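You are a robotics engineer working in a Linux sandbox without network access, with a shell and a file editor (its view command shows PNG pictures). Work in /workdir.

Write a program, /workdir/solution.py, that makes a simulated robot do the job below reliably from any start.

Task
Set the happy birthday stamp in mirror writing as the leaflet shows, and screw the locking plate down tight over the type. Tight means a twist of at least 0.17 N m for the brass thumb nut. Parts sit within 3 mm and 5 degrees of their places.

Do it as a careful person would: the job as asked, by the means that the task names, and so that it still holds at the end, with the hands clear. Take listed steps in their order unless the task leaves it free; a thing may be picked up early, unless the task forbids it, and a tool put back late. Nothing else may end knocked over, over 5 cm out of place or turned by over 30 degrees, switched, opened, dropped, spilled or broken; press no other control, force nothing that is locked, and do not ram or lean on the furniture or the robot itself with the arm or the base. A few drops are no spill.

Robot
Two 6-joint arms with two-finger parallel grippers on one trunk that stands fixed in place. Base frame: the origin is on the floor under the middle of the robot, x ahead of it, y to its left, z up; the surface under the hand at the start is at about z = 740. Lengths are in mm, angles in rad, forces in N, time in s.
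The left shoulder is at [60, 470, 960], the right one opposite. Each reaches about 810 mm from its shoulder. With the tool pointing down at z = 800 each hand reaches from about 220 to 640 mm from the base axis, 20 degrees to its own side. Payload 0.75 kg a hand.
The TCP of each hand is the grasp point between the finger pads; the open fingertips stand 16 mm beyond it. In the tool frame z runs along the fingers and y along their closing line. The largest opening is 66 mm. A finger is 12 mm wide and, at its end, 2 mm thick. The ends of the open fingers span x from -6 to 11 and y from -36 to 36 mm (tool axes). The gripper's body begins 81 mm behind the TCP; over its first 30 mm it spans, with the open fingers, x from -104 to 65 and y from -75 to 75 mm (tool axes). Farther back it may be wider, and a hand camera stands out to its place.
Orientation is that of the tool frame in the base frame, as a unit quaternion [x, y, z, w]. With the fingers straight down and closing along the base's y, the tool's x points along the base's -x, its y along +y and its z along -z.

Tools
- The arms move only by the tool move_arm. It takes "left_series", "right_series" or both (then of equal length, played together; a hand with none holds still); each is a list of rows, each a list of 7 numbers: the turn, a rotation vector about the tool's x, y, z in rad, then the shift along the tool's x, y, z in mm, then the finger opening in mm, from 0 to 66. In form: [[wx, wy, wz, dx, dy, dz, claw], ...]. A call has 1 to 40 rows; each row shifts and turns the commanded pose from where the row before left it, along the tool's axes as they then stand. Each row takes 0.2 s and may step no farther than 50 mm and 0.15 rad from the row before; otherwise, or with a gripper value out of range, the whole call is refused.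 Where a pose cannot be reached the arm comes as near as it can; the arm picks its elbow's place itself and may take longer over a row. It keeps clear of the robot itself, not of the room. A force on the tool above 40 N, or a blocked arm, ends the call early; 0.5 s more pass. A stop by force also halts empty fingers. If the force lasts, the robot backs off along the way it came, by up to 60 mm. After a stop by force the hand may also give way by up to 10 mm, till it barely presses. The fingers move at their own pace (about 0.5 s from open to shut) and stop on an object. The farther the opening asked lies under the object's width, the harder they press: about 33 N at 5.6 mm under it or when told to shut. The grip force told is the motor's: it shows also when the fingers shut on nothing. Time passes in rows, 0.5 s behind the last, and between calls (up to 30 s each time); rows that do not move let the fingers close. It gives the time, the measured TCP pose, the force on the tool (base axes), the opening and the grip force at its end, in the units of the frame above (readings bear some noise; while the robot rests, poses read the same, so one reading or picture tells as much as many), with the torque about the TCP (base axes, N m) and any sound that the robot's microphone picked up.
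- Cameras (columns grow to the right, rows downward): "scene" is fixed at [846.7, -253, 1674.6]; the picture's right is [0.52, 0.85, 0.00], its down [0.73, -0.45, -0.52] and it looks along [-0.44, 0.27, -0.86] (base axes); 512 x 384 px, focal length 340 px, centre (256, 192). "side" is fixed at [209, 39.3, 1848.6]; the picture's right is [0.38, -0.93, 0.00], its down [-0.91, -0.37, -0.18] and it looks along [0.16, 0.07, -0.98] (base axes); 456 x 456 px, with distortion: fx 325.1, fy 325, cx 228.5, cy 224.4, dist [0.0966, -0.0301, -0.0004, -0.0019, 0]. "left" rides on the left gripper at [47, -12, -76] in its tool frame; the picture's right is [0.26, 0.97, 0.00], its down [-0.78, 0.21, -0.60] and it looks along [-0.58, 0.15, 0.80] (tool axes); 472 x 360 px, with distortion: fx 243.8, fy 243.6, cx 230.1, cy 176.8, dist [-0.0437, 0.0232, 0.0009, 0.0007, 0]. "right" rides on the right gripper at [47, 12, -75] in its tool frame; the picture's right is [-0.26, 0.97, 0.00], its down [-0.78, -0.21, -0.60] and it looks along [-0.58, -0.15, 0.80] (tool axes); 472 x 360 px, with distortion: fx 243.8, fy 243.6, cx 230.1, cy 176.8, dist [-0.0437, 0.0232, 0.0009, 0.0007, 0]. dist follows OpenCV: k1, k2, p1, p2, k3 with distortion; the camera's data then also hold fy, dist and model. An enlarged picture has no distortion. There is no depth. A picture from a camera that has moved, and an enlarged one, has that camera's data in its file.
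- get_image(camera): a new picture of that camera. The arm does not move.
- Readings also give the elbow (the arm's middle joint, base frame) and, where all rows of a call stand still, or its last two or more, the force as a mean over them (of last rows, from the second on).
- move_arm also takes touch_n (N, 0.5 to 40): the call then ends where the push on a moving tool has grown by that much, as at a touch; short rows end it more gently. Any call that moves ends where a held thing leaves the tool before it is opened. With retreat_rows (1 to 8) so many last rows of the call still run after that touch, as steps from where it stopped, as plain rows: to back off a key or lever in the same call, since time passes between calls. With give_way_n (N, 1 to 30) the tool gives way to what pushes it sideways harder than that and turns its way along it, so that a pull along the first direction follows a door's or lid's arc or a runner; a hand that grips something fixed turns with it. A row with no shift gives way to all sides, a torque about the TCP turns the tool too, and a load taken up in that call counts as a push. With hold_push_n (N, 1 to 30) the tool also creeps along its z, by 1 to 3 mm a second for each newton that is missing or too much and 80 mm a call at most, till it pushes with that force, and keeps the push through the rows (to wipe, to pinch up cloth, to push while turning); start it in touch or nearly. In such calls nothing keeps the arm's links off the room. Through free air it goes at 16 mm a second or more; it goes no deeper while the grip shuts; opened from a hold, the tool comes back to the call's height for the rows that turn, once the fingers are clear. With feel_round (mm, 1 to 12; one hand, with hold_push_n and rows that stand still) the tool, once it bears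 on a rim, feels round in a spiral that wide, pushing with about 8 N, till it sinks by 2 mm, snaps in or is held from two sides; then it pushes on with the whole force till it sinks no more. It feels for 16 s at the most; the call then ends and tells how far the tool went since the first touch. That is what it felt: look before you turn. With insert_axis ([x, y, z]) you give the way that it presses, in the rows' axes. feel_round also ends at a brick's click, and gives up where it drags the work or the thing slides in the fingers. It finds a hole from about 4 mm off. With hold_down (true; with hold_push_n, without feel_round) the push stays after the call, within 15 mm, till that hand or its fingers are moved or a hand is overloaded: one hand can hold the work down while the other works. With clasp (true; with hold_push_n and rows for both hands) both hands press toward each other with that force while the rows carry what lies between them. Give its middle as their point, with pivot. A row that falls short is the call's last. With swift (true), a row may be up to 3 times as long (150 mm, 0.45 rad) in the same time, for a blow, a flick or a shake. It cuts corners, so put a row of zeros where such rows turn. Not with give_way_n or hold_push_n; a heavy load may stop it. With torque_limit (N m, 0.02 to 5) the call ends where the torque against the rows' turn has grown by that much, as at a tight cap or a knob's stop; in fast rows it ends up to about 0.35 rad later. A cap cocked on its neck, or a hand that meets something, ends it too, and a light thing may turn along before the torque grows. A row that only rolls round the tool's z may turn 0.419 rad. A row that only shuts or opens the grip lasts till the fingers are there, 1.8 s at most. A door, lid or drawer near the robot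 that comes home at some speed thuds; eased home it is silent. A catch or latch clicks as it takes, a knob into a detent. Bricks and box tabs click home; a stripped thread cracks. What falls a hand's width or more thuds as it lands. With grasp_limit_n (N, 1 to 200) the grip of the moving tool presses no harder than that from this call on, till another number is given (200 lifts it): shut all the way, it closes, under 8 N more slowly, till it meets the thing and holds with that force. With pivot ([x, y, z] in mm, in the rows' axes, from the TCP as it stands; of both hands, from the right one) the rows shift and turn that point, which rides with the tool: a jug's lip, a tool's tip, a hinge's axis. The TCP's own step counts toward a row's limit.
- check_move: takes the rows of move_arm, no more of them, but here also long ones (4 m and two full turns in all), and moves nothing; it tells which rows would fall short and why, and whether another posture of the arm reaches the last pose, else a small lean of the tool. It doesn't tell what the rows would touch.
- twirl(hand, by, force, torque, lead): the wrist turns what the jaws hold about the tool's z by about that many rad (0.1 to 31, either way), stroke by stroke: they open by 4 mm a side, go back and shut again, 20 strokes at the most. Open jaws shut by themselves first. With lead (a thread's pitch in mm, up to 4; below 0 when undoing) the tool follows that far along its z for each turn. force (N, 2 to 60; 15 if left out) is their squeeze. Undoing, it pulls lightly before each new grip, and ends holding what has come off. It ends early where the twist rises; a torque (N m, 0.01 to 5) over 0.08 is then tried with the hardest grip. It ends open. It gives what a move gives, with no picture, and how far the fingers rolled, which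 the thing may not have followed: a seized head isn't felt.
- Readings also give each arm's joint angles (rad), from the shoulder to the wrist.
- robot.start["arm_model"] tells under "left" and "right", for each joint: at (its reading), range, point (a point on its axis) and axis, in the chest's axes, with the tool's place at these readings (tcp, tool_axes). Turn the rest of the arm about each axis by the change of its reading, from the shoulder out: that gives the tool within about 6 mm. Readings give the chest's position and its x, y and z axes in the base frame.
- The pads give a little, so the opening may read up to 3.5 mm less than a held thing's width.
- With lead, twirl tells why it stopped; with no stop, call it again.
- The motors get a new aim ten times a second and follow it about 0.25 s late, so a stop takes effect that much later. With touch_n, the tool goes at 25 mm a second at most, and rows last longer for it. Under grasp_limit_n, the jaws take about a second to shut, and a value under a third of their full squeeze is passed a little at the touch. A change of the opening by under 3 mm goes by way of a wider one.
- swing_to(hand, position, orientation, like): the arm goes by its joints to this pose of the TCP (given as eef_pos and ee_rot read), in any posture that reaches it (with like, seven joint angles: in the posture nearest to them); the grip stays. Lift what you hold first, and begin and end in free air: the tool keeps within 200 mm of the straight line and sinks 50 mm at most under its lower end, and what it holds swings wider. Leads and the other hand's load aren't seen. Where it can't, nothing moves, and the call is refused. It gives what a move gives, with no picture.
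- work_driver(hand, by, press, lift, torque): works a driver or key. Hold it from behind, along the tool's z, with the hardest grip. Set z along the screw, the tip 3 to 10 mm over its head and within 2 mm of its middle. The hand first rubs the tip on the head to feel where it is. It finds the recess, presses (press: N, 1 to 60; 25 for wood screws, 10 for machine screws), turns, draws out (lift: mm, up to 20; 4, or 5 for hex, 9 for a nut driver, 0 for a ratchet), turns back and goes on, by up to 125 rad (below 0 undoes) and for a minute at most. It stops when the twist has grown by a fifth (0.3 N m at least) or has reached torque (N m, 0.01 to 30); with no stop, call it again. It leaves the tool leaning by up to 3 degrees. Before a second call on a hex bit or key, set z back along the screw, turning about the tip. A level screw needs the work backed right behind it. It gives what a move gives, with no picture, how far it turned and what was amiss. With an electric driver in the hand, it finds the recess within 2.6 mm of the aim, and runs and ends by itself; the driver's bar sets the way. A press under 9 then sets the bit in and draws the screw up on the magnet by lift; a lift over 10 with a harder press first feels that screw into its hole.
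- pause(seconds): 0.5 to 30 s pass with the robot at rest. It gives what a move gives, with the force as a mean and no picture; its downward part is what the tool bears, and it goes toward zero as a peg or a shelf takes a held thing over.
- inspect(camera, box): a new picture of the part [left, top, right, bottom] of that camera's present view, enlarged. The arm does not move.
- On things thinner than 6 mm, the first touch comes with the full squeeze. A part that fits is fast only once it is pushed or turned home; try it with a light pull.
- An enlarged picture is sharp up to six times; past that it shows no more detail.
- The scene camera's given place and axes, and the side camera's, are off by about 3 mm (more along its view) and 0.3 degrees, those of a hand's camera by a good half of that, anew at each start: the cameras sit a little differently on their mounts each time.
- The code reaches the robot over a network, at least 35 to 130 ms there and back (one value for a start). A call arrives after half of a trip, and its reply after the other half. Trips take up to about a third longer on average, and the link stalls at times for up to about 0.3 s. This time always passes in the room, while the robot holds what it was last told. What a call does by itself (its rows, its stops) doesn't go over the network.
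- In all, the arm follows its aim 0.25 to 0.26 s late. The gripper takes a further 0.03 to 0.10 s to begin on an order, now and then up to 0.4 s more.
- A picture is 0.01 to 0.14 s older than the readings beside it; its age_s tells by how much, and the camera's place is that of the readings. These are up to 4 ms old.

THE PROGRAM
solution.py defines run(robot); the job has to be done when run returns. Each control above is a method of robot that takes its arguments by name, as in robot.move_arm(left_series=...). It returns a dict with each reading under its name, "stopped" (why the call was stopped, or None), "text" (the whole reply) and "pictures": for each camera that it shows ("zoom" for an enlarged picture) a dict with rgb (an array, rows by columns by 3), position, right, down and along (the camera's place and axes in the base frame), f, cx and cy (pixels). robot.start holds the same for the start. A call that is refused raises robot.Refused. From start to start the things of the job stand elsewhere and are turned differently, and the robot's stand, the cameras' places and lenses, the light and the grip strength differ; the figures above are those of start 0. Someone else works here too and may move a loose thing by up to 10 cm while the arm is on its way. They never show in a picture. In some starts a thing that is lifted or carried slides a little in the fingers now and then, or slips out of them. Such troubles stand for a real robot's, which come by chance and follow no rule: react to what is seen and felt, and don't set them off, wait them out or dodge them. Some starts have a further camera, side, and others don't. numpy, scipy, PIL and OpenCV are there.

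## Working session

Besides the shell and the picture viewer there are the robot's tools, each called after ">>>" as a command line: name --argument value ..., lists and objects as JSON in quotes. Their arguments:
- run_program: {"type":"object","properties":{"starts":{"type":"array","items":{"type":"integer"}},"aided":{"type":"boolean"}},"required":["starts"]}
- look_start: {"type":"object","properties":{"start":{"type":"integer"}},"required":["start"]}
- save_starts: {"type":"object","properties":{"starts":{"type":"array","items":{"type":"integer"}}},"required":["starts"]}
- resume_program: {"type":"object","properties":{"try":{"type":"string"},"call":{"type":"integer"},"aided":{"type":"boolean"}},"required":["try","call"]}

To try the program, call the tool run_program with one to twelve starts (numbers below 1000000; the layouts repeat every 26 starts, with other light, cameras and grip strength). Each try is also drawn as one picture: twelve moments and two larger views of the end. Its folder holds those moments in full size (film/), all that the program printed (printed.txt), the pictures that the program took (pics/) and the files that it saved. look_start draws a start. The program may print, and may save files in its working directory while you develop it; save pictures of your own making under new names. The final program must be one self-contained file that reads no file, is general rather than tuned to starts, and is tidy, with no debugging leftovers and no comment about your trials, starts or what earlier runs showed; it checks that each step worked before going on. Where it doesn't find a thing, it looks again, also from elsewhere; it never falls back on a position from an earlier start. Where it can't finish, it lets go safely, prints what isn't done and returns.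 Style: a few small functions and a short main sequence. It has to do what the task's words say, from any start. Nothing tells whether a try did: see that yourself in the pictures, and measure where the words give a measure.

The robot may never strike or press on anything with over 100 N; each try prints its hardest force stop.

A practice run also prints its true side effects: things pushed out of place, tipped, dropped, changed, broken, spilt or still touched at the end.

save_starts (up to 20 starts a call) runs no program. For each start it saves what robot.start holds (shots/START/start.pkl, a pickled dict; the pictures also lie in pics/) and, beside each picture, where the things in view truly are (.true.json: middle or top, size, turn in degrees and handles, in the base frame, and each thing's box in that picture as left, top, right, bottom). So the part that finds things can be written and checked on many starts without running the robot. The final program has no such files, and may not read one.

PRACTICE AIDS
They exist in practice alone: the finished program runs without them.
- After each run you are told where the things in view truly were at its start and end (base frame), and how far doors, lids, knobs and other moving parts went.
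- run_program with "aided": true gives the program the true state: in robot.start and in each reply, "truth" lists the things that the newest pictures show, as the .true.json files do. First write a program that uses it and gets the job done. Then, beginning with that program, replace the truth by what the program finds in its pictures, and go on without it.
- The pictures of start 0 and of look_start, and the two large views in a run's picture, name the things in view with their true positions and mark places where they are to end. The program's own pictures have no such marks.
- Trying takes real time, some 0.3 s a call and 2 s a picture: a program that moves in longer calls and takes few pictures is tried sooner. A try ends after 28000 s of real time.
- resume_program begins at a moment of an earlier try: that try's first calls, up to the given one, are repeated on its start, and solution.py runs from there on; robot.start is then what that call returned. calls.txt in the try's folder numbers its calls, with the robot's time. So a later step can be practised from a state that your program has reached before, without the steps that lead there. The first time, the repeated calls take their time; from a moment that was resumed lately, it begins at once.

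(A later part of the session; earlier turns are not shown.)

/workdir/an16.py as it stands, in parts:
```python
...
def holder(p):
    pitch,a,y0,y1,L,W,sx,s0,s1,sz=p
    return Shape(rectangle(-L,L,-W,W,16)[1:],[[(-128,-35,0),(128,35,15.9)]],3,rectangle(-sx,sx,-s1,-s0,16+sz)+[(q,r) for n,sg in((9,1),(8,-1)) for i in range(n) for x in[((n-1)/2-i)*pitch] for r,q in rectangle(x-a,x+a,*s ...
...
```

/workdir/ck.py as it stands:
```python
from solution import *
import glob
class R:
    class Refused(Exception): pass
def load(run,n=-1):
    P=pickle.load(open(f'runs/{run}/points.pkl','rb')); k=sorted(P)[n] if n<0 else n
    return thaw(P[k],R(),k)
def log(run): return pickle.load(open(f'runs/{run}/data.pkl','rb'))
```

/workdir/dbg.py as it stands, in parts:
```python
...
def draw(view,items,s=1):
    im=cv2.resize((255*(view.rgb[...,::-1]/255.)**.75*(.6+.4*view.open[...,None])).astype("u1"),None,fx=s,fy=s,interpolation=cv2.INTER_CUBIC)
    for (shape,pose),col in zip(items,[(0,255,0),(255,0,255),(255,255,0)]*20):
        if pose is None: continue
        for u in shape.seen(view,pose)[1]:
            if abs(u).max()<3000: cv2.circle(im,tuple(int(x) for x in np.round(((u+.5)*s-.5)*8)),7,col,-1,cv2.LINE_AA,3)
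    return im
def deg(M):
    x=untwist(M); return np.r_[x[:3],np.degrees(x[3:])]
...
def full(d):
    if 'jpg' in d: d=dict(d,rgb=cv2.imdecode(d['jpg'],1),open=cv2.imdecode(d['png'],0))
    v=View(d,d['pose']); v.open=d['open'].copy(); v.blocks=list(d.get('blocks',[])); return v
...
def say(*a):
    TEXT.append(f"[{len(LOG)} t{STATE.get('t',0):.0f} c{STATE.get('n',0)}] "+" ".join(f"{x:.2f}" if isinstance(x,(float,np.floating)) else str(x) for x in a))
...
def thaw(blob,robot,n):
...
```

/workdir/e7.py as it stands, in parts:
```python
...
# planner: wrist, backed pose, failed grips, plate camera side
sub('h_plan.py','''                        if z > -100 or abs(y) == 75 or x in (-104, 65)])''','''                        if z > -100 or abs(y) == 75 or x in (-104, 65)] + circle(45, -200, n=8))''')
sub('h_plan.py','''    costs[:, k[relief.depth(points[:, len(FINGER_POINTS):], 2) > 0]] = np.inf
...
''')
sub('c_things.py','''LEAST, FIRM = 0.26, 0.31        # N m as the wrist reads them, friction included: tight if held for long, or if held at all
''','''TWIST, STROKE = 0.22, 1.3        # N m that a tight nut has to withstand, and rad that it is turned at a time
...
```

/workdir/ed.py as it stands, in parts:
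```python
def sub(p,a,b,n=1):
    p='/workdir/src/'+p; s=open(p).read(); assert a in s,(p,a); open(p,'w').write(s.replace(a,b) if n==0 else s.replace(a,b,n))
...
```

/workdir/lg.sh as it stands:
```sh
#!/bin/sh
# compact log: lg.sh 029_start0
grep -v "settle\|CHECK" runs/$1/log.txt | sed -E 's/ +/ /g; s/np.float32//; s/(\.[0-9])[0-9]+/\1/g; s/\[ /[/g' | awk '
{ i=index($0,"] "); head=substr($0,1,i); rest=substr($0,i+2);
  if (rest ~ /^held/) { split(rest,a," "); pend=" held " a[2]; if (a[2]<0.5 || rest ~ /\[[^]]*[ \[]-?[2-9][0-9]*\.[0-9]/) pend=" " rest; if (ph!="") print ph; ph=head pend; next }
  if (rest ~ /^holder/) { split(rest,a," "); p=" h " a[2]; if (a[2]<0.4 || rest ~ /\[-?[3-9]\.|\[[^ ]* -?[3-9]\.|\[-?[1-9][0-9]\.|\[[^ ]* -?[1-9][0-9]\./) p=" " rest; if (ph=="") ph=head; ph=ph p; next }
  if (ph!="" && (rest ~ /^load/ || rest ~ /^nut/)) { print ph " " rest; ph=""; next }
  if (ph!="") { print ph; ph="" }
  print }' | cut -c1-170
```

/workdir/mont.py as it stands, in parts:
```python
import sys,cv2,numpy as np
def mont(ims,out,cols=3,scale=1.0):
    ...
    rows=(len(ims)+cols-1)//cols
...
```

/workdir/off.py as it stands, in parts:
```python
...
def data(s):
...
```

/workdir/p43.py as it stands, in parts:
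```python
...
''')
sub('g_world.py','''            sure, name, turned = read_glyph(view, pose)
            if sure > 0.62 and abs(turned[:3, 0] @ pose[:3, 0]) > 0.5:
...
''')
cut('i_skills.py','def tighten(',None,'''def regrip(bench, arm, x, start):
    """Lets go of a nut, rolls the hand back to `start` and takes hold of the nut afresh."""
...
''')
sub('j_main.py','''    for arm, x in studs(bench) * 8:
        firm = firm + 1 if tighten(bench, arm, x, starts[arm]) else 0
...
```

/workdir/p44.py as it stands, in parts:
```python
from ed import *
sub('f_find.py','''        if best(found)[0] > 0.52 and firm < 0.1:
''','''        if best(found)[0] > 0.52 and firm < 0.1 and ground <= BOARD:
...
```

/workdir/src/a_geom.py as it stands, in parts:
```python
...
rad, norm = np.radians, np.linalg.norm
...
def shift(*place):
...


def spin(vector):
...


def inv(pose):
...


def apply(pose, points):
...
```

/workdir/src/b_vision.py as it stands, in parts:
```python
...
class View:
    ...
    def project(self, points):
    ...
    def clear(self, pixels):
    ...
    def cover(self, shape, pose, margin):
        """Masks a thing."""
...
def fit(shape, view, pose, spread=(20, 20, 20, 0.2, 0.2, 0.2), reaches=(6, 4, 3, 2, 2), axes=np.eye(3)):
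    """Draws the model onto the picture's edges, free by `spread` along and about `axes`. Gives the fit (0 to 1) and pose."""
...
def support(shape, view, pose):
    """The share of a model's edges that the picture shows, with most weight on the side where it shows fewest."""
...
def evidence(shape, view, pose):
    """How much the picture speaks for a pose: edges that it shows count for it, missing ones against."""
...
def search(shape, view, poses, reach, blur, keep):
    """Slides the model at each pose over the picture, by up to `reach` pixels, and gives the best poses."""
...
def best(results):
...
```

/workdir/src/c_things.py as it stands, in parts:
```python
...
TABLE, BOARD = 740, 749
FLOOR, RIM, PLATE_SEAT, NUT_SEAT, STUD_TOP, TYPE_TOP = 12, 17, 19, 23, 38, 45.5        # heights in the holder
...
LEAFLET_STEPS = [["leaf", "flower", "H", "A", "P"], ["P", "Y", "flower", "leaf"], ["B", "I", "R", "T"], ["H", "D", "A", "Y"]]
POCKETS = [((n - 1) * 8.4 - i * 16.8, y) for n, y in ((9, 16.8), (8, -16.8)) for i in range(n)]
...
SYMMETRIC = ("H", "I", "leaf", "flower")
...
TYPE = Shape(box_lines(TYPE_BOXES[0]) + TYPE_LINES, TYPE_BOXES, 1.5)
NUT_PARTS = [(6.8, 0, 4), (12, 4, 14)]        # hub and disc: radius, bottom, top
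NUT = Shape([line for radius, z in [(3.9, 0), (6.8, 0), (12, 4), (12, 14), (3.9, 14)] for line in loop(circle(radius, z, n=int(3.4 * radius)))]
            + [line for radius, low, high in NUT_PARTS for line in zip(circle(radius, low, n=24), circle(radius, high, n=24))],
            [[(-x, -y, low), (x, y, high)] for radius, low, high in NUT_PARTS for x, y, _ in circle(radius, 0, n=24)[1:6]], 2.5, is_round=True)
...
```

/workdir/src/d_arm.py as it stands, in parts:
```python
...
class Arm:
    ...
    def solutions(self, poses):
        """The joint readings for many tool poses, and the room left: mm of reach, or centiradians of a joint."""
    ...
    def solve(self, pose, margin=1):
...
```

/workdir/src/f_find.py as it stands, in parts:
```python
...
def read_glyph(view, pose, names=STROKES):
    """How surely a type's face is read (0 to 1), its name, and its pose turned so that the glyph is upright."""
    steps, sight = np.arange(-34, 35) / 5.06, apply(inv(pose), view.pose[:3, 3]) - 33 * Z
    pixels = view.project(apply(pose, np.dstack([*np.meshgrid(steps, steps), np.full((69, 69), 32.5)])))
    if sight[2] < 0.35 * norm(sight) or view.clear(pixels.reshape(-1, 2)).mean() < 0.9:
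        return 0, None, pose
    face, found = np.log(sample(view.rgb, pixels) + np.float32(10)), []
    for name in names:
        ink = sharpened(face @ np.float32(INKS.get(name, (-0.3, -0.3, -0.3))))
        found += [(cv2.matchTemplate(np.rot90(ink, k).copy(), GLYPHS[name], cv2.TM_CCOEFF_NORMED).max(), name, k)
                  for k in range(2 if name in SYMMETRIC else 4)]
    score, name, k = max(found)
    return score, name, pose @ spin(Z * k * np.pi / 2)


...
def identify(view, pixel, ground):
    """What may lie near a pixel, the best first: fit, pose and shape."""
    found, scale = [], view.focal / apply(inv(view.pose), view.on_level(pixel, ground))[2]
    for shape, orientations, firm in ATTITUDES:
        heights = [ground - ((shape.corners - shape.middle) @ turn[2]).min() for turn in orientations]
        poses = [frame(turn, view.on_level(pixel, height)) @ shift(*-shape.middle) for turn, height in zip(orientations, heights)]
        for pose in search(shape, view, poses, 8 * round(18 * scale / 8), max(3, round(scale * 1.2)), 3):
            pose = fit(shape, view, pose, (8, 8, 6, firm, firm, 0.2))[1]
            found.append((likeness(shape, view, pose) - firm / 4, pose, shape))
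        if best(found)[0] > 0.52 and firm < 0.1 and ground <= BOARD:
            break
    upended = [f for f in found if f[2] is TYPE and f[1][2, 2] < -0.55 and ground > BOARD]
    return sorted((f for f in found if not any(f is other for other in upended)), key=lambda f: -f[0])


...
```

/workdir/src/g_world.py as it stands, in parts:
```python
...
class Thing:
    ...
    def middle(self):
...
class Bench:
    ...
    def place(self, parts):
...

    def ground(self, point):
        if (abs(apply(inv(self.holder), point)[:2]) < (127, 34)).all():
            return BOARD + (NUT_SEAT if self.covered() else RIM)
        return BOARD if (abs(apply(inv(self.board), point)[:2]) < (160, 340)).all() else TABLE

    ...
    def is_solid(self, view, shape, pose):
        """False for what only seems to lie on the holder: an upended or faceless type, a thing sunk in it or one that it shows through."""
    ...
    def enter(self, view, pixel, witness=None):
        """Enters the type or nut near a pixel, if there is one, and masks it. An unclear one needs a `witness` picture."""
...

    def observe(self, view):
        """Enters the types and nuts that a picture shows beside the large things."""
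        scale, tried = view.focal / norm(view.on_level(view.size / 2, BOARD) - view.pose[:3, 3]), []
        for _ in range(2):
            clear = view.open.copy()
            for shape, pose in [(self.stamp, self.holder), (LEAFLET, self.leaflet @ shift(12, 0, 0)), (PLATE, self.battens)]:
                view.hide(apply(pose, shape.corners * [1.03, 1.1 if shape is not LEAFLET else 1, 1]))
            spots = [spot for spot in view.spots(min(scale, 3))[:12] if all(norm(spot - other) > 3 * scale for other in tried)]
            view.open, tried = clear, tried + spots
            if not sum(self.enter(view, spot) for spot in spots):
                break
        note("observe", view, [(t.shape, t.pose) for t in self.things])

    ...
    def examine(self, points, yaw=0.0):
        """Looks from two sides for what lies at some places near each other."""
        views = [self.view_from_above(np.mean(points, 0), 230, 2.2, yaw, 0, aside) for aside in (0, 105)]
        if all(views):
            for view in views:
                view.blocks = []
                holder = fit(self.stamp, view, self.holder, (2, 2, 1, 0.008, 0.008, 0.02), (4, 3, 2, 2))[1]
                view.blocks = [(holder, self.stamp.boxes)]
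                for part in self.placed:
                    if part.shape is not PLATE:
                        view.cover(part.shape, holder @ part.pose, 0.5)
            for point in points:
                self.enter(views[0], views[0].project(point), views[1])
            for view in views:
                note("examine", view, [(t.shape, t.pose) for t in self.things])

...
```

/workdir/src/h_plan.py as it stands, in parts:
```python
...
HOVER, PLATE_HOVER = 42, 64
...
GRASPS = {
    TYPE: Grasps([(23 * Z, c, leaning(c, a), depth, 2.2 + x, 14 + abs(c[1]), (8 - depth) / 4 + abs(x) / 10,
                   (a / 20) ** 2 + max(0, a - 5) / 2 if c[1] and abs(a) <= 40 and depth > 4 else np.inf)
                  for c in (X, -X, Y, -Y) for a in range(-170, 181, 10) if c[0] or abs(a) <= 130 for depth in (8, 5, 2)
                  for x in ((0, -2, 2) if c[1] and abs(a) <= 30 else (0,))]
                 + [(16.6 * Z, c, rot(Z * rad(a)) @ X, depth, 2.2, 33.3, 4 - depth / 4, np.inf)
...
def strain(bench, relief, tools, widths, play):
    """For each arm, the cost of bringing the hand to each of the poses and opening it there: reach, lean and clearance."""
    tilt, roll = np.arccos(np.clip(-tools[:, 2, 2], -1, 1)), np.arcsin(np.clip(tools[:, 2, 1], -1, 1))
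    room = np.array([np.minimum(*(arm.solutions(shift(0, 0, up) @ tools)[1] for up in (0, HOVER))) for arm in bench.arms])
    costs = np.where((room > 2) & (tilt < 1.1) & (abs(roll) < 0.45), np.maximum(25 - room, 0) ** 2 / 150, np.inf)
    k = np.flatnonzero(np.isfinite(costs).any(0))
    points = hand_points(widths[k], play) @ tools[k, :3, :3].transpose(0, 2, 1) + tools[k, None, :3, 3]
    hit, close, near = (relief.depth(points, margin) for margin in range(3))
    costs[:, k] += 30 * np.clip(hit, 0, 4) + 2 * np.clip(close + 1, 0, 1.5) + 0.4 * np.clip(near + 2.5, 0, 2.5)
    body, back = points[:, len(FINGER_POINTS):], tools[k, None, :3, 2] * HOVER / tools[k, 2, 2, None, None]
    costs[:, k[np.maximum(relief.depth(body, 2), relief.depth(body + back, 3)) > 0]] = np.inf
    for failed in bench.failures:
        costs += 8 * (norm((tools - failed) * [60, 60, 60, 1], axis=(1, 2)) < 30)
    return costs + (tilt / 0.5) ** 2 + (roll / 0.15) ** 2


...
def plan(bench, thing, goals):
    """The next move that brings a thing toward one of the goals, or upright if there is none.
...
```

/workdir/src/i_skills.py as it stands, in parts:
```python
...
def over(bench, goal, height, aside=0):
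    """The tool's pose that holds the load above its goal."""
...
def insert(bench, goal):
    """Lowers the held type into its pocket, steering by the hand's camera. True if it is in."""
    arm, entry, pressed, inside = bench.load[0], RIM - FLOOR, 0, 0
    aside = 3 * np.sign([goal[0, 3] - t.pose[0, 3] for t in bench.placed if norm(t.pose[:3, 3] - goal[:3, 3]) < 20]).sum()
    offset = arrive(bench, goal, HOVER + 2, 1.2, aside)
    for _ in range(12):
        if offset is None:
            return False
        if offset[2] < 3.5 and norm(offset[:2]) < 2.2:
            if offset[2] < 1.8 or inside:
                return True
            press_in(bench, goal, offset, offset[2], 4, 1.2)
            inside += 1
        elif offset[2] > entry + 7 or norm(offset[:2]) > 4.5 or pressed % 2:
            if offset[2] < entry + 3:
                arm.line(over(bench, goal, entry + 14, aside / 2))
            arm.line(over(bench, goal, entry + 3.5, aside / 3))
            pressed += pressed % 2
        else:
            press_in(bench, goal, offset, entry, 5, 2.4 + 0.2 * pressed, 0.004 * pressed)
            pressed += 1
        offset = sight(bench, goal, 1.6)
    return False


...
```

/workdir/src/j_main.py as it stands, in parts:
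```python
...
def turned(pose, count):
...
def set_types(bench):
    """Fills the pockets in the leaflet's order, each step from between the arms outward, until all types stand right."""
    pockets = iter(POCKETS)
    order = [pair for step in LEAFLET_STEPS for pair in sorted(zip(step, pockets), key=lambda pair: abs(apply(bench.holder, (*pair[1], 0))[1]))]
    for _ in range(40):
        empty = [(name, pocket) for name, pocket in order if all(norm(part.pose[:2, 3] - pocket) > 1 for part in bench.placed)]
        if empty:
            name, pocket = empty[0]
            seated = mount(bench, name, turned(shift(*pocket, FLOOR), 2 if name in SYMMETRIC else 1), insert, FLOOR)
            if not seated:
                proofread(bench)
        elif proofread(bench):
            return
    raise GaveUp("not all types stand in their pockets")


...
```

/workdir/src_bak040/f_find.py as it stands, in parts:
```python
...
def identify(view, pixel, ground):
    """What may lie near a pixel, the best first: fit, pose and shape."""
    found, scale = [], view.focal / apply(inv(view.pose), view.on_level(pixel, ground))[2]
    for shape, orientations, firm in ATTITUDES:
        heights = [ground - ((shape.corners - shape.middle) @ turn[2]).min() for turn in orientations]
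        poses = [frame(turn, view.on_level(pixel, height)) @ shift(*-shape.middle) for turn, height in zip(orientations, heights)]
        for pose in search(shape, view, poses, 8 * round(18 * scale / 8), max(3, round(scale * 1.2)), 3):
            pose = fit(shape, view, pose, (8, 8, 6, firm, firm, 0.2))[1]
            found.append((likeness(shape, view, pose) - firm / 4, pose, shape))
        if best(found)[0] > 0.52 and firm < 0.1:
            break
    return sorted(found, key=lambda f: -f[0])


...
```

```bash
cd /workdir && cat > an74.py <<'EOF'
from ck import *
from mont import mont
L=log('041_start21'); b=load('041_start21')
b.place([p for p in b.placed if abs(p.pose[0,3]+8.4)+abs(p.pose[1,3]+16.8)>1])
v=full(L[165][1]); H=v.blocks[0][0]
p=H@shift(-8.4-7,-16.8,FLOOR)@spin(-Y*rad(55))@shift(7,0,0)
q=fit(TYPE,v,search(TYPE,v,[p],16,3,1)[0],(8,8,6,.2,.2,.2))[1]
rel=inv(H)@q; print(deg(rel), apply(rel,TYPE.corners)[:,2].min())
ims=[]
for i in (166,167,168,169,171,172,182,183):
    u=full(L[i][1]); H=u.blocks[0][0]
    u.open[:]=np.pad(np.ones(u.size[::-1]-6,'u1'),3)&(cv2.blur(u.rgb,(9,9)).max(2)>45)
    for part in b.placed: u.cover(part.shape,H@part.pose,0.5)
    res=[fit(TYPE,u,s,(3,3,3,.1,.1,.1)) for s in [H@rel]+search(TYPE,u,[H@rel],12,3,1)]
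    f,q=best(res)
    print(i,round(f,2),'supp',round(support(TYPE,u,q),2),'ev',round(evidence(TYPE,u,q)),deg(inv(H)@q),b.is_solid(u,TYPE,q))
    px=u.project(apply(q,TYPE.middle))
    print('    ',[(round(s,2),'N' if sh is NUT else 'T',np.degrees(np.arccos(p[2,2])).round(),round(evidence(sh,u,p))) for s,p,sh in identify(u,px,BOARD+RIM)[:8]])
    ims.append(draw(u,[(TYPE,q)],1))
mont(ims,'v/a.png',4,1)
EOF
python an74.py 2>&1 | sed 's/np.float64//g; s/np.float32//g'
```

```text
[ -2.38 -16.99  20.17  -1.77 -61.89  -0.1 ] 13.822112493545053
166 0.77 supp 0.63 ev 84 [ -1.92 -16.63  19.75  -0.2  -64.41  -0.11] True
     [((0.57), 'T', (90.0), 37), ((0.53), 'T', (90.0), 40), ((0.48), 'T', (68.0), 68), ((0.4), 'T', (98.0), 28), ((0.37), 'T', (53.0), 61), ((0.32), 'T', (31.0), 51), ((0.3), 'T', (1.0), 30), ((0.3), 'T', (1.0), 33)]
167 0.71 supp 0.32 ev 53 [ -2.08 -16.65  18.31  -0.52 -62.01   0.11] True
     [((0.37), 'T', (23.0), 29), ((0.36), 'T', (21.0), 28), ((0.28), 'T', (98.0), 13), ((0.27), 'T', (1.0), 35), ((0.27), 'T', (75.0), 23), ((0.26), 'N', (70.0), 17), ((0.26), 'T', (2.0), 29), ((0.25), 'T', (98.0), 18)]
168 0.7 supp 0.55 ev 71 [ -2.67 -16.34  19.    -0.43 -61.84   0.54] True
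     [((0.48), 'T', (90.0), 40), ((0.46), 'T', (90.0), 26), ((0.38), 'T', (73.0), 59), ((0.34), 'T', (26.0), 54), ((0.34), 'T', (26.0), 51), ((0.34), 'T', (1.0), 32), ((0.3), 'T', (0.0), 32), ((0.28), 'T', (98.0), 16)]
169 0.71 supp 0.29 ev 49 [ -1.98 -16.59  18.78  -0.48 -62.73   0.14] False
     [((0.4), 'T', (1.0), 35), ((0.38), 'N', (117.0), 22), ((0.36), 'T', (24.0), 21), ((0.35), 'T', (25.0), 19), ((0.34), 'T', (1.0), 31), ((0.28), 'T', (1.0), 11), ((0.25), 'T', (76.0), 31), ((0.23), 'T', (90.0), 17)]
171 0.69 supp 0.51 ev 62 [ -2.47 -16.64  17.89  -0.51 -60.22  -0.14] True
     [((0.4), 'T', (74.0), 32), ((0.38), 'T', (69.0), 48), ((0.36), 'T', (51.0), 47), ((0.33), 'T', (98.0), 22), ((0.3), 'N', (72.0), 8), ((0.28), 'T', (1.0), 14), ((0.23), 'N', (71.0), 8), ((0.22), 'T', (1.0), 19)]
172 0.61 supp 0.22 ev 38 [ -1.74 -16.95  18.93  -0.96 -62.54   0.77] True
     [((0.46), 'T', (29.0), 53), ((0.41), 'N', (120.0), 21), ((0.41), 'N', (122.0), 19), ((0.36), 'T', (1.0), 32), ((0.35), 'T', (1.0), 34), ((0.33), 'N', (180.0), 8), ((0.27), 'T', (24.0), 13), ((0.25), 'T', (23.0), 38)]
182 0.72 supp 0.41 ev 58 [ -2.17 -16.68  18.07  -0.52 -61.03  -0.09] True
     [((0.38), 'T', (78.0), 27), ((0.36), 'T', (98.0), 24), ((0.31), 'N', (72.0), 9), ((0.27), 'T', (51.0), 31), ((0.26), 'T', (90.0), 16), ((0.24), 'T', (19.0), 50), ((0.23), 'T', (114.0), 25), ((0.22), 'T', (2.0), 19)]
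183 0.61 supp 0.24 ev 39 [ -2.74 -17.82  19.62  -0.76 -61.4    0.84] True
     [((0.4), 'N', (119.0), 20), ((0.39), 'T', (24.0), 37), ((0.36), 'T', (2.0), 35), ((0.35), 'T', (1.0), 31), ((0.34), 'N', (122.0), 9), ((0.3), 'T', (1.0), 20), ((0.3), 'N', (90.0), 22), ((0.27), 'N', (180.0), 4)]
```

View /workdir/v/a.png

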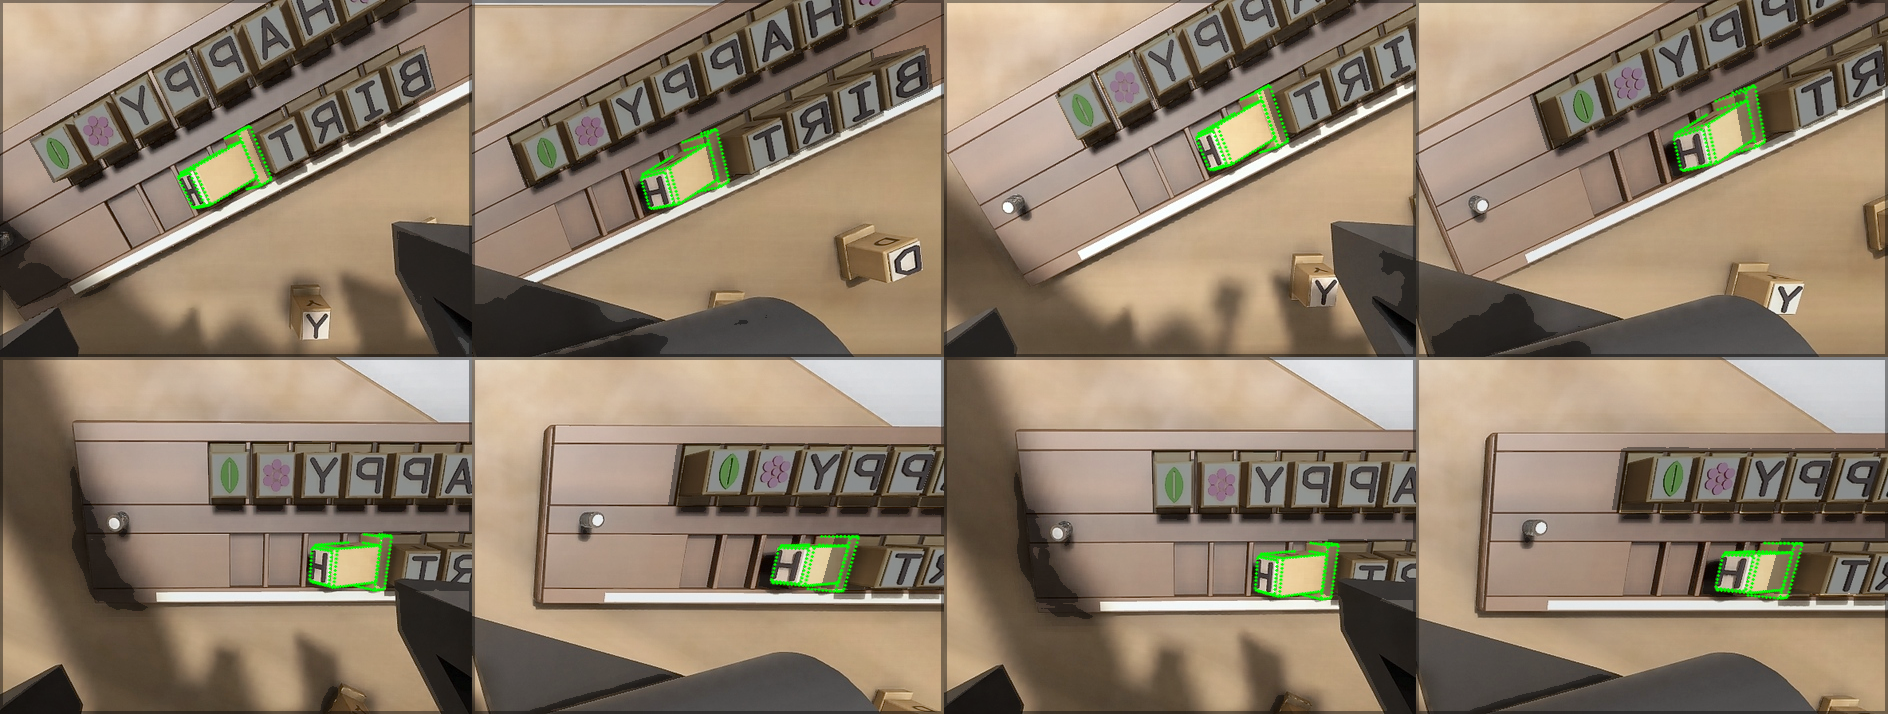

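```bash
cd /workdir && cat > an75.py <<'EOF'
from ck import *
TIP=[shift(6.2,0,7)@spin(-Y*rad(62))]
out=[]
for r in sorted(glob.glob('runs/039_*')+glob.glob('runs/04*')):
    try: L=pickle.load(open(r+'/data.pkl','rb'))
    except Exception as e: continue
    n=0
    for i,l in enumerate(L):
        if l[0] in('examine','above') and l[1].get('blocks'):
            H,boxes=l[1]['blocks'][0]
            if len(boxes)>=3+17*3: continue
            n+=1
            if n>14: break
            v=full(l[1]); mids=boxes.mean(1)[3:,:2]
            free=[p for p in POCKETS if not len(mids) or norm(mids-p,axis=1).min()>2]
            res=[]
            for p in free:
                for a in (0,np.pi):
                    q=H@shift(*p,FLOOR)@spin(Z*a)@TIP[0]
                    if not v.clear(v.project(apply(q,TYPE.middle))[None])[0]: continue
                    s,q2=fit(TYPE,v,q,(2,2,2,.03,.15,.03),axes=q[:3,:3])
                    res.append((s,evidence(TYPE,v,q2),p,a))
            if res: out.append((*max(res),r[5:],i,l[0]))
out.sort(key=lambda o:-o[0])
print(len(out))
for o in out[:30]: print(f"{o[0]:.2f} {o[1]:.0f}",np.round(o[2],1),round(o[3]),*o[4:])
EOF
timeout 560 python an75.py
```

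```text
73
0.79 35 [ -8.4 -16.8] 0 041_start21 173 examine
0.79 31 [ -8.4 -16.8] 0 041_start21 174 examine
0.77 83 [ -8.4 -16.8] 0 041_start21 166 examine
0.71 52 [ -8.4 -16.8] 0 041_start21 169 examine
0.71 56 [ -8.4 -16.8] 0 041_start21 167 examine
0.71 79 [ -8.4 -16.8] 0 041_start21 165 above
0.70 70 [ -8.4 -16.8] 0 041_start21 168 examine
0.68 74 [ -8.4 -16.8] 0 041_start21 178 above
0.67 47 [ -8.4 -16.8] 0 041_start21 172 examine
0.57 23 [-25.2 -16.8] 0 039_start27 67 examine
0.54 23 [50.4 16.8] 0 039_start39 62 examine
0.51 25 [ -8.4 -16.8] 0 040_start34 140 above
0.51 23 [-67.2  16.8] 3 039_start41 172 above
0.51 31 [  8.4 -16.8] 3 039_start29 105 above
0.50 33 [-16.8  16.8] 3 040_start33 83 above
0.50 26 [-58.8 -16.8] 3 039_start43 152 above
0.50 16 [33.6 16.8] 0 039_start39 64 examine
0.49 31 [-16.8  16.8] 0 041_start22 88 above
0.47 22 [-16.8  16.8] 3 041_start22 89 above
0.47 23 [-50.4  16.8] 3 039_start27 65 examine
0.46 21 [  8.4 -16.8] 3 040_start32 89 above
0.45 21 [-42.  -16.8] 3 041_start22 125 examine
0.44 9 [-25.2 -16.8] 0 041_start23 119 examine
0.42 17 [ -8.4 -16.8] 0 041_start22 119 above
0.42 23 [-42.  -16.8] 3 040_start55 136 above
0.42 19 [-25.2 -16.8] 3 040_start32 212 above
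0.42 16 [-42.  -16.8] 3 040_start32 216 examine
0.41 5 [33.6 16.8] 3 039_start27 64 examine
0.41 15 [-50.4  16.8] 3 039_start39 61 examine
0.41 8 [-25.2 -16.8] 0 039_start27 66 examine
```

```bash
cd /workdir && cat > p45.py <<'EOF'
from ed import *
sub('f_find.py','''    upended = [f for f in found if f[2] is TYPE and f[1][2, 2] < -0.55 and ground > BOARD]
    return sorted((f for f in found if not any(f is other for other in upended)), key=lambda f: -f[0])
''','''    return sorted(found, key=lambda f: -f[0])
''')
sub('c_things.py','''NUT_PARTS =''','''TIPPED = shift(6.2, 0, FLOOR + 7) @ spin(-Y * rad(62))        # a type that has fallen over in its pocket
NUT_PARTS =''')
sub('g_world.py','''    def ground(self, point):''','''    def is_empty(self, pocket):
        return all(part.shape is not TYPE or norm(part.pose[:2, 3] - pocket) > 1 for part in self.placed)

    def ground(self, point):''')
sub('g_world.py','''    def observe(self, view):''','''    def enter_tipped(self, views):
        """Enters and masks the types that all views show fallen over in their pockets."""
        for pocket, turn in itertools.product(filter(self.is_empty, POCKETS), (0, np.pi)):
            starts = [view.blocks[0][0] @ shift(*pocket, 0) @ spin(Z * turn) @ TIPPED for view in views]
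            scores, poses = zip(*[fit(TYPE, view, pose, (2, 2, 2, 0.03, 0.15, 0.03), axes=pose[:3, :3]) for view, pose in zip(views, starts)])
            if min(scores) > 0.58:
                say("tipped", pocket, scores)
                fallen = Thing(TYPE, poses[0])
                self.things = [thing for thing in self.things if norm(thing.middle() - fallen.middle()) > 13] + [fallen]
                for view, pose in zip(views, poses):
                    view.cover(TYPE, pose, 1.2)

    def observe(self, view):''')
sub('g_world.py','''            for point in points:
                self.enter(''','''            self.enter_tipped(views)
            for point in points:
                self.enter(''')
sub('j_main.py','''if all(norm(part.pose[:2, 3] - pocket) > 1 for part in bench.placed)]''','''if bench.is_empty(pocket)]''')
sub('h_plan.py','''np.maximum(25 - room, 0) ** 2 / 150, np.inf)''','''np.maximum(25 - room, 0) ** 2 / 150 + 2 * np.maximum(7 - room, 0), np.inf)''')
sub('i_skills.py','''    for _ in range(12):
        if offset is None:
            return False
        if offset[2] < 3.5 and norm(offset[:2]) < 2.2:''','''    for _ in range(12):
        if offset is None or offset[2] > entry + 7 and arm.solve(over(bench, goal, entry), 0.5) is None:
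            return False
        if offset[2] < 3.5 and norm(offset[:2]) < 2.2:''')
EOF
python p45.py && ./mk.sh && python lint.py && cat plantest.py && cat > an76.py <<'EOF'
from ck import *
P=pickle.load(open('runs/041_start21/points.pkl','rb')); print(sorted(P))
b=load('041_start21',414)
t=[t for t in b.things if t.name=='D'][0]
g=[b.holder@shift(-25.2,-16.8,FLOOR)]
c,arm,tool,k,dest,final=plan(b,t,g); print(c,arm.name,k,final,np.degrees(np.arccos(-tool[2,2])), arm.solutions((dest@GRASPS[TYPE].poses[k])[None]))
L=log('041_start21'); b=load('041_start21')
b.place([p for p in b.placed if abs(p.pose[0,3]+8.4)+abs(p.pose[1,3]+16.8)>1])
vs=[full(L[i][1]) for i in (166,167)]; b.holder=vs[0].blocks[0][0]
t0=time.time(); b.enter_tipped(vs); print(TEXT[-1],time.time()-t0)
t=b.things[-1]
c,arm,tool,k,dest,final=plan(b,t,[]); print(c,arm.name,k,final,np.degrees(np.arccos(-tool[2,2])),deg(inv(b.holder)@tool),deg(dest))
EOF
python an76.py
```

```text
undefined set()
from off import *
import sys,os
BOARDS={0:(438,-16,205,47,-1),1:(544,38,212,-45,-8),2:(490,37,217,-59,4),3:(491,35,211,-6,-2),4:(494,34,200,-10,-3),5:(438,-12,222,5,-11.6),6:(490,34,188,10,1),7:(493,-15,213,1,2.5),8:(486,-20,190,-20,-3),9:(442,-16,195,-65,1),10:(487,-16,211,-70,-3.5),11:(483,13,228,-18,-5),12:(493,-12,191,-26,-2),13:(490,-19,217,-21,5),14:(487,-18,182,60,0),15:(490,-14,188,-75,2),16:(438,-10,190,56,-1),17:(488,86,192,58,0),18:(492,30,185,61,3),19:(489,85,227,-7,0)}
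class R:
    def __init__(s,n): s.start=pickle.load(open(f'shots/{n}/start.pkl','rb'))
def world(n):
    b=Bench(R(n)); x,y,lx,ly,a=BOARDS[n]; b.board=shift(x,y,BOARD); b.leaflet=b.board@shift(lx,ly,0)@spin(Z*rad(a))@spin(-Y*rad(60)); b.battens=b.board@shift(95,0,8)@spin(-Z*np.pi/2)
    h=[t for f in glob.glob(f'shots/{n}/pics/*.true.json') for t in json.load(open(f))['things'] if 'holder' in t['name']][0]
    b.holder=shift(*h['centre'][:2],BOARD)@spin(Z*rad(h['yaw'])); b.things=[Thing(PLATE,b.battens,'plate')]
    for t in truth(n):
        nm=t['name'].replace('letter ','').replace(' type',''); nm=nm.upper() if len(nm)==1 else nm
        turn=rot(Z*rad(t['yaw']))@rot(rad(t['tilt'])*(X if t['tilt']==98 else Y))
        b.things.append(Thing(TYPE,frame(turn,t['centre'])@shift(0,0,-16.5),nm))
    return b
if __name__=='__main__':
  for n in map(int,sys.argv[1:]):
    b=world(n); pockets=iter(POCKETS); out=[]; t0=time.process_time()
    for step in LEAFLET_STEPS:
        for name,pocket in sorted(zip(step,pockets),key=lambda p:abs(p[1][0])):
            seat=shift(*pocket,FLOOR); goals=[b.holder@g for g in [seat,seat@spin(Z*np.pi)][:1+(name in SYMMETRIC)]]
            sh=min((a.shoulder for a in b.arms),key=lambda s:norm(s-goals[0][:3,3])); T=[t for t in b.things if t.name==name]
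            if T and not os.environ.get('P'):
                th=min(T,key=lambda t:norm(t.middle()-sh)); s=name[0]+':'
                for it in range(5):
                    cost,arm,tool,k,dest,final=plan(b,th,goals); s+=f"{arm.name[0]}{cost:.0f}"
                    th.pose=dest
                    if final: s+=f"/{np.degrees(np.arccos(-tool[2,2])):.0f}"; break
                b.things.remove(th); out.append(s)
            elif T: b.things.remove(T[0])
            b.place(Thing(TYPE,seat,name))
    p=b.things[0]; s=''
    for it in range(4):
        cost,arm,tool,k,dest,final=plan(b,p,[b.holder@shift(0,0,21)@spin(Z*a) for a in(0,np.pi)])
        s+=f" {arm.name[0]}{cost:.0f} x{GRASPS[PLATE].poses[k][0,3]:.0f}/{np.degrees(np.arccos(-tool[2,2])):.0f}"
        if final: break
        s+=str(deg(inv(b.battens)@dest)[[0,1,5]]); p.pose=dest
    print(n,' '.join(out),'plate',s,round(time.process_time()-t0),flush=True)
[87, 108, 124, 141, 162, 178, 195, 211, 288, 318, 349, 365, 380, 395, 414, 471, 745]
11.88409093851083 left 273 False 0.28021533933138304 (array([[ 0.86,  0.9 ,  1.06, -0.01,  1.13,  1.9 ]]), array([28.86]))
[0 t0 c745] tipped (-8.399999999999999, -16.8) (np.float64(0.7749308461560899), np.float64(0.7102937803341661)) 0.24682331085205078
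13.776000818586391 right 369 False 34.230154884871666 [ -28.84  -17.94   34.71 -167.84  -17.42  -52.02] [456.27 -41.81 749.     0.    -0.   180.  ]
```

```bash
cd /workdir && cat > an77.py <<'EOF'
from ck import *
import sys
for r in sys.argv[1:]:
    P=pickle.load(open(f'runs/{r}/points.pkl','rb')); b=thaw(P[min(P)],R(),0); b.begun=set()
    pockets=iter(POCKETS); out=[]
    order=[pair for step in LEAFLET_STEPS for pair in sorted(zip(step,pockets),key=lambda pair:abs(apply(b.holder,(*pair[1],0))[1]))]
    tot=0;rooms=[]
    for name,pocket in order:
        goals=[b.holder@g for g in turned(shift(*pocket,FLOOR),2 if name in SYMMETRIC else 1)]
        T=[t for t in b.things if t.name==name] or [t for t in b.things if t.name is None]
        sh=min((a.shoulder for a in b.arms),key=lambda s:norm(s-goals[0][:3,3]))
        if T:
            th=min(T,key=lambda t:norm(t.middle()-sh)); s=name[0]+':'
            for it in range(5):
                cost,arm,tool,k,dest,final=plan(b,th,goals); tot+=1
                r0=min(arm.solutions(np.array([tool,shift(0,0,HOVER)@tool]))[1])
                s+=f"{arm.name[0]}{cost:.0f}"+(f"<{r0:.0f}>" if r0<6 else '')
                th.pose=dest
                if final:
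                    T2=dest@GRASPS[TYPE].poses[k]; r1=min(arm.solutions(np.array([T2,shift(0,0,HOVER)@T2]))[1]); rooms.append(r1)
                    s+=f"({r1:.0f})" if r1<7 else ''; break
            b.things.remove(th); out.append(s)
        b.place(b.placed+[Thing(TYPE,shift(*pocket,FLOOR),name)])
    print(r,tot,' '.join(out),flush=True)
EOF
(timeout 500 python an77.py 040_start27 040_start41 041_start69 040_start45 041_start21 041_start2 041_start25 > o1.txt &
timeout 500 python an77.py 039_start43 041_start20 041_start23 040_start30 040_start34 039_start14 039_start37 > o2.txt; wait); cat o1.txt o2.txt
```

```text
040_start27 23 H:l12 f:l17r9 A:l10 l:r22r8 P:l8 P:l5 Y:l4 f:l6 l:l4 I:r4 R:l5 B:r4 T:r13l4 H:l13 D:l45<6>l19l2 A:r11l2 Y:l3
040_start41 24 P:l0 A:l1 H:l1 f:l1 l:l1 l:l1 f:l2 Y:r11l2 P:r12l4 T:l7 R:l1 I:r10l2 B:r10l2 Y:r15l3 A:r11l3 D:l2 H:r13l5
041_start69 22 l:l2 f:l3 H:r10l2 A:l5 P:l2 P:l1 Y:l2 f:l1 l:l1 B:r6 I:l9 R:l1 T:l1 H:l28l18l1 D:l1 A:r11l1 Y:r14l1
040_start45 21 l:l1 f:l2 H:l2 A:l1 P:l2 P:l15 Y:r9l1 f:l1 l:l1 B:l13 I:r16 R:l1 T:r9l1 H:r12l1 D:l1 A:l1 Y:r10l1
041_start21 23 f:l0 H:r1 l:l1 A:r10 P:r1 P:l5 Y:r11r1 f:r29r18r1 l:l9(7) R:l10l1 I:r2 T:r1 B:r2 H:l5 D:l7 A:l7 Y:l30r18r1
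041_start2 21 H:l8 f:r6 A:l4 l:l11r3 P:l2 P:r10l2 Y:l2 f:l1 l:l1 I:l6 R:l2 B:r2 T:l3 H:r10l1 D:l1 A:l1 Y:r9l1
041_start25 23 H:l4 f:l9 A:l3 l:r2 P:l2 P:r10l2 Y:r10l2 f:l28l18l1 l:l1 I:r1 R:l2 B:r2 T:r8 H:r10 D:l1 A:r9l1 Y:r9l1
039_start43 22 l:l2 f:l3 H:r10l2 A:l4 P:l2 P:l1 Y:l2 f:l1 l:l1 B:r6 I:l9 R:l1 T:l1 H:l28l18l1 D:l1 A:r11l1 Y:r14l1
041_start20 20 P:l0 A:l5 H:r1 f:l6 l:l8(7) P:l12l1 Y:r5 f:l1 l:l2 R:l1 T:r3 I:r1 B:r1 H:l1 D:l1 A:l1 Y:r32l19l1
041_start23 23 H:l3 f:r5 A:l3 l:l10r2 P:l4 P:l4 Y:l6 f:l19l1 l:l30l18l1 I:l2 R:l2 B:r2 T:l142l1 H:r9 D:l1 A:l2 Y:r9l1
040_start30 25 H:l3 f:l12r4 A:l4 l:l11r3 P:l3 P:l2 Y:r10l2 f:l2 l:l1 I:r7 R:l15l2 B:r18r2 T:r37<4>l2 H:r16 D:l1 A:r9l1 Y:r9l1
040_start34 20 P:l4 A:r2 H:r2 f:r1 l:r1 P:l12l4 Y:l4 f:l2 l:l2 T:r1 R:l15 I:r1 B:r1 D:l1 H:l33l22l6 A:l2 Y:l8
039_start14 20 P:r4 A:r2 H:r2 f:r2 l:r1 P:l8 Y:r15(5) f:l2 l:l2 T:r3 R:l10r2 I:r19r1 B:r1 H:l3 D:l2 A:l2 Y:r11l1
039_start37 23 A:r2 P:l3 H:r3 f:r2 l:r5 P:r10l2 Y:r10l2 f:l1 l:l1 T:l21 R:l10r2 I:r1 B:r1 H:l2 D:l34r20l1 A:l1 Y:r10l1
```

```bash
cd /workdir && ./lg.sh 041_start2 | grep -v "SET" | awk '/plan plate/{f=1} f' | grep -E "twist|stud |stroke|holder \[|holder 0|probe|plan|has nut" | cut -c1-150 | head -120
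```

```text
[163 t905 c451] plan plate [580. 42. 759.] left 20.5 False tilt 40.0 167
[164 t913 c453] plan plate [592. 40. 756.] left 27.0 False tilt 23.5 319
[166 t932 c464] plan plate [562. 56. 759.] left 4.5 True tilt 25.0 108
[175 t970 c492] plan nut [292. -99. 745.] right 0.0 True tilt 0.3 160
[181 t1010 c511] stroke 2.7 23.8 0.0
[184 t1025 c519] stroke 2.7 23.9 0.0
[185 t1035 c523] stroke 2.7 24.0 0.0
[186 t1046 c527] stroke 2.7 24.0 0.0
[187 t1058 c531] stroke 2.7 23.8 0.0
[188 t1078 c535] stroke 2.7 23.9 0.0
[189 t1097 c539] stroke 2.7 0.1 0.0
[189 t1101 c541] holder 0.1 [7.8 -2.8 0.0 0.0 0.0 3.5] nut 0.1 [112.9 0.4 24.6 -0.1 -0.0 0. ] [0.1 2.5 19.4]
[190 t1105 c544] holder 0.1 [7.6 5.1 0.0 -0.0 -0.0 1.8] nut 0.0 [114.2 -2.9 25.8 0.0 -0.1 0. ] [-1.4 -0.0 26.4]
[191 t1109 c547] holder 0.1 [6.3 3.9 -0.2 0.0 0.1 2. ] nut 0.0 [112.0 -3.9 26.3 -0.0 -0.2 0. ] [-1.6 -1.2 33.0]
[192 t1112 c550] holder 0.1 [6.2 4.5 0.1 -0.0 -0.0 1.5] nut 0.0 [111.2 -3.4 26.1 -0.1 0.0 -0. ] [-2.7 -1.5 34.4]
[193 t1116 c553] holder 0.1 [5.8 4.6 -0.3 -0.0 0.1 2. ] nut 0.0 [112.2 -4.8 25.9 0.0 -0.0 -0. ] [-3.6 -2.0 33.3]
[194 t1120 c556] holder 0.1 [8.8 12.4 -0.0 0.0 -0. -5.5] nut 0.0 [111.6 -0.6 24.1 0.0 0.1 0. ] [-2.0 1.4 39.1]
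[195 t1124 c559] holder 0.1 [9.0 16.4 0.2 0.1 -0.0 -6.2] nut 0.0 [113.3 -3.7 26.1 0.0 0.1 0. ] [-4.7 -0.6 33.4]
[196 t1137 c565] holder 0.2 [7.0 -2.5 0.8 -0.0 -0.1 -0.2]
[198 t1147 c568] locate holder 0.6 [444.8 95.4 750.2 0.1 -0.3 -87.2]
[199 t1164 c571] has nut 0.7 [111.2 -0.8 27.7 ]
[200 t1176 c577] stud right 23.3 2.3 121
[200 t1180 c579] holder 0.2 [-4.6 -12.1 0.0 0.0 0.1 8.7] nut 0.0 [111.5 0.7 26.0 -0.3 -0.0 -0. ] [-1.1 0.2 17.6]
[201 t1184 c582] holder 0.1 [-8.2 -12.6 -0.1 0.1 0.0 8.9] nut 0.1 [105.8 -2.8 29.1 0.0 -0.0 0. ] [0.6 -5.6 36.1]
[202 t1188 c585] holder 0.1 [-7.9 -12.9 -0.0 0.0 -0.0 8.8] nut 0.1 [105.5 -2.4 30.0 0.0 -0.0 0. ] [1.0 -5.1 33.9]
[203 t1192 c588] holder 0.1 [-7.8 -8.6 0. 0.0 -0.0 4.5] nut 0.1 [107.5 -2.9 28.2 0.1 0.1 -0. ] [2.6 -5.7 30.9]
[204 t1196 c591] holder 0.1 [7.9 -9.3 0.2 0.0 -0.1 9.1] nut 0.1 [105.8 -3.4 28.9 0.1 -0.1 -0. ] [-1.1 -3.9 34.8]
[205 t1199 c594] holder 0.1 [-8.1 -10.2 -0.6 -0.0 0.1 5.6] nut 0.1 [106.9 0.4 27.0 -0.1 -0.0 0. ] [2.5 -2.9 38.2]
[206 t1203 c597] holder 0.1 [-7.9 -11.3 -0.2 -0.0 0.0 7.2] nut 0.1 [106.2 0.7 28.4 0.1 0.1 0. ] [1.2 -3.4 40.1]
[207 t1215 c603] holder 0.3 [-6.2 -11.4 1.0 -0.1 -0.0 6.9]
[207 t1220 c605] stud right 0.1 -0.3 331
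[207 t1225 c609] holder 0.1 [-1.6 1.0 -1.3 -0.0 0.1 0.1]
[208 t1235 c612] locate holder 0.6 [462.9 113. 750.6 -0.0 -0.5 -78.5]
[208 t1253 c617] stud right 24.1 -2.5 22
[208 t1258 c621] holder 0.7 [3.7 -1.5 0.4 0.1 -0.3 0.8] h 0.6
[208 t1270 c627] stud right 23.9 -2.4 22
[208 t1276 c631] holder 0.6 [5.3 -3.4 0.6 -0.3 0.6 1.5] h 0.7
[209 t1284 c633] has nut 0.7 [112.3 -0.5 28.9]
[210 t1297 c640] stud right 23.6 2.6 120
[210 t1301 c642] holder 0.5 [3.8 -2.7 0.4 -0.1 0.1 0.7] nut 0.5 [110.4 0.2 24.0 0.6 0.3 -0.7] [-4.8 -1.1 18.6]
[212 t1324 c650] stroke 2.4 23.8 -0.0
[213 t1339 c656] stroke 0.3 23.8 -0.0
[213 t1342 c658] plan nut [492. 231. 755.] left 0.0 True tilt 0.3 100
[215 t1360 c668] held 0.7 holder 0.6 [-1.3 -3.2 0.0 -0.0 -0.3 -1.5 ] load [1.2 -0.0 23.1 0.2 1.9 1.1]
[219 t1383 c677] stroke 2.7 23.7 0.0
[221 t1396 c683] stroke 2.7 23.7 0.0
[222 t1408 c687] stroke 2.7 23.6 0.0
[223 t1420 c691] stroke 2.7 23.6 0.0
[224 t1440 c695] stroke 2.7 23.3 0.1
[225 t1463 c701] stroke 2.6 23.6 0.0
[226 t1477 c709] stud right 23.7 2.6 120
[226 t1487 c712] holder 0.5 [-2.8 -3.6 -0.0 -0.1 -0.3 0.3] h 0.5 nut 0.6 [-110.6 -0.3 24.0 -0.2 0.5 -0.0] [1.9 -1.7 14.8]
[228 t1496 c719] stud left 23.6 -2.0 360
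[228 t1498 c721] holder 0.5 [1.8 3.3 -0.6 0.1 0.0 0.1] nut 0.5 [110.4 -0.9 23.6 0.0 0.2 -0.1] [2.9 1.9 18.4]
[229 t1507 c724] twist right 0 23.6 23.7 1.3 23.6 False
[231 t1523 c735] twist right 1 23.9 23.4 0.7 23.6 True
[231 t1525 c737] holder 0.5 [-2.4 -3.1 0.3 0.1 -0.2 0.1] nut 0.5 [-110.7 -0.2 23.5 -0.0 0.1 -0.1] [-1.7 -0.5 20.6]
[232 t1531 c740] twist left 0 24.1 24.1 1.3 23.4 False
[233 t1540 c745] twist left 1 23.3 23.5 1.3 23.4 False
[234 t1550 c750] twist left 2 23.9 23.9 1.3 23.4 False
[235 t1561 c755] twist left 3 23.9 22.7 1.3 23.4 False
[236 t1574 c762] twist left 4 23.6 21.6 1.2 23.4 True
[239 t1588 c775] holder 0.6 [1.6 3.6 -0.3 -0.0 0.3 0.3 ] nut 0.5 [110.1 -1.1 23.8 0.0 0.3 -0.2] [-4.0 -1.1 18.1]
[240 t1595 c780] twist right 0 23.7 22.8 0.3 24.0 True
[243 t1614 c794] twist left 0 24.1 20.3 1.3 23.5 False
[245 t1625 c804] holder 0.5 [1.6 3.3 -0.2 0.3 -0.0 -0.2 ] nut 0.5 [110.3 -0.9 23.5 0.0 0.2 0.2 ] [1.3 0.7 18.7]
[246 t1635 c809] twist right 0 23.6 0.0 1.1 24.2 True
[246 t1636 c811] holder 0.6 [7.6 -0.6 -0.3 0.2 0.0 1.9 ] nut 0.6 [110.7 -0.3 22.6 -0.4 -0.3 -1.9 ] [-5.7 -7.6 21.1 ]
[249 t1655 c824] twist left 0 23.9 22.4 0.6 23.7 True
[251 t1665 c834] holder 0.6 [2.1 3.6 -0.2 0.2 0.0 0.2 ] nut 0.5 [110.9 -1.0 23.2 0.2 -0.0 -0.1] [-0.3 1.1 19.3]
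[252 t1672 c839] twist right 0 23.7 23.7 0.2 23.8 True
[253 t1683 c850] probe right [18, 26, 16, 16, 17, 16, 17]
[253 t1684 c852] holder 0.5 [-2.1 -3.8 -0.3 0.1 -0.0 -0.4] nut 0.6 [-110.4 -0.2 23.4 -0.4 0.4 0.4] [1.6 0.2 18.5]
[254 t1693 c861] probe left [13, 17, 10, 8, 12, 15, 15]
```

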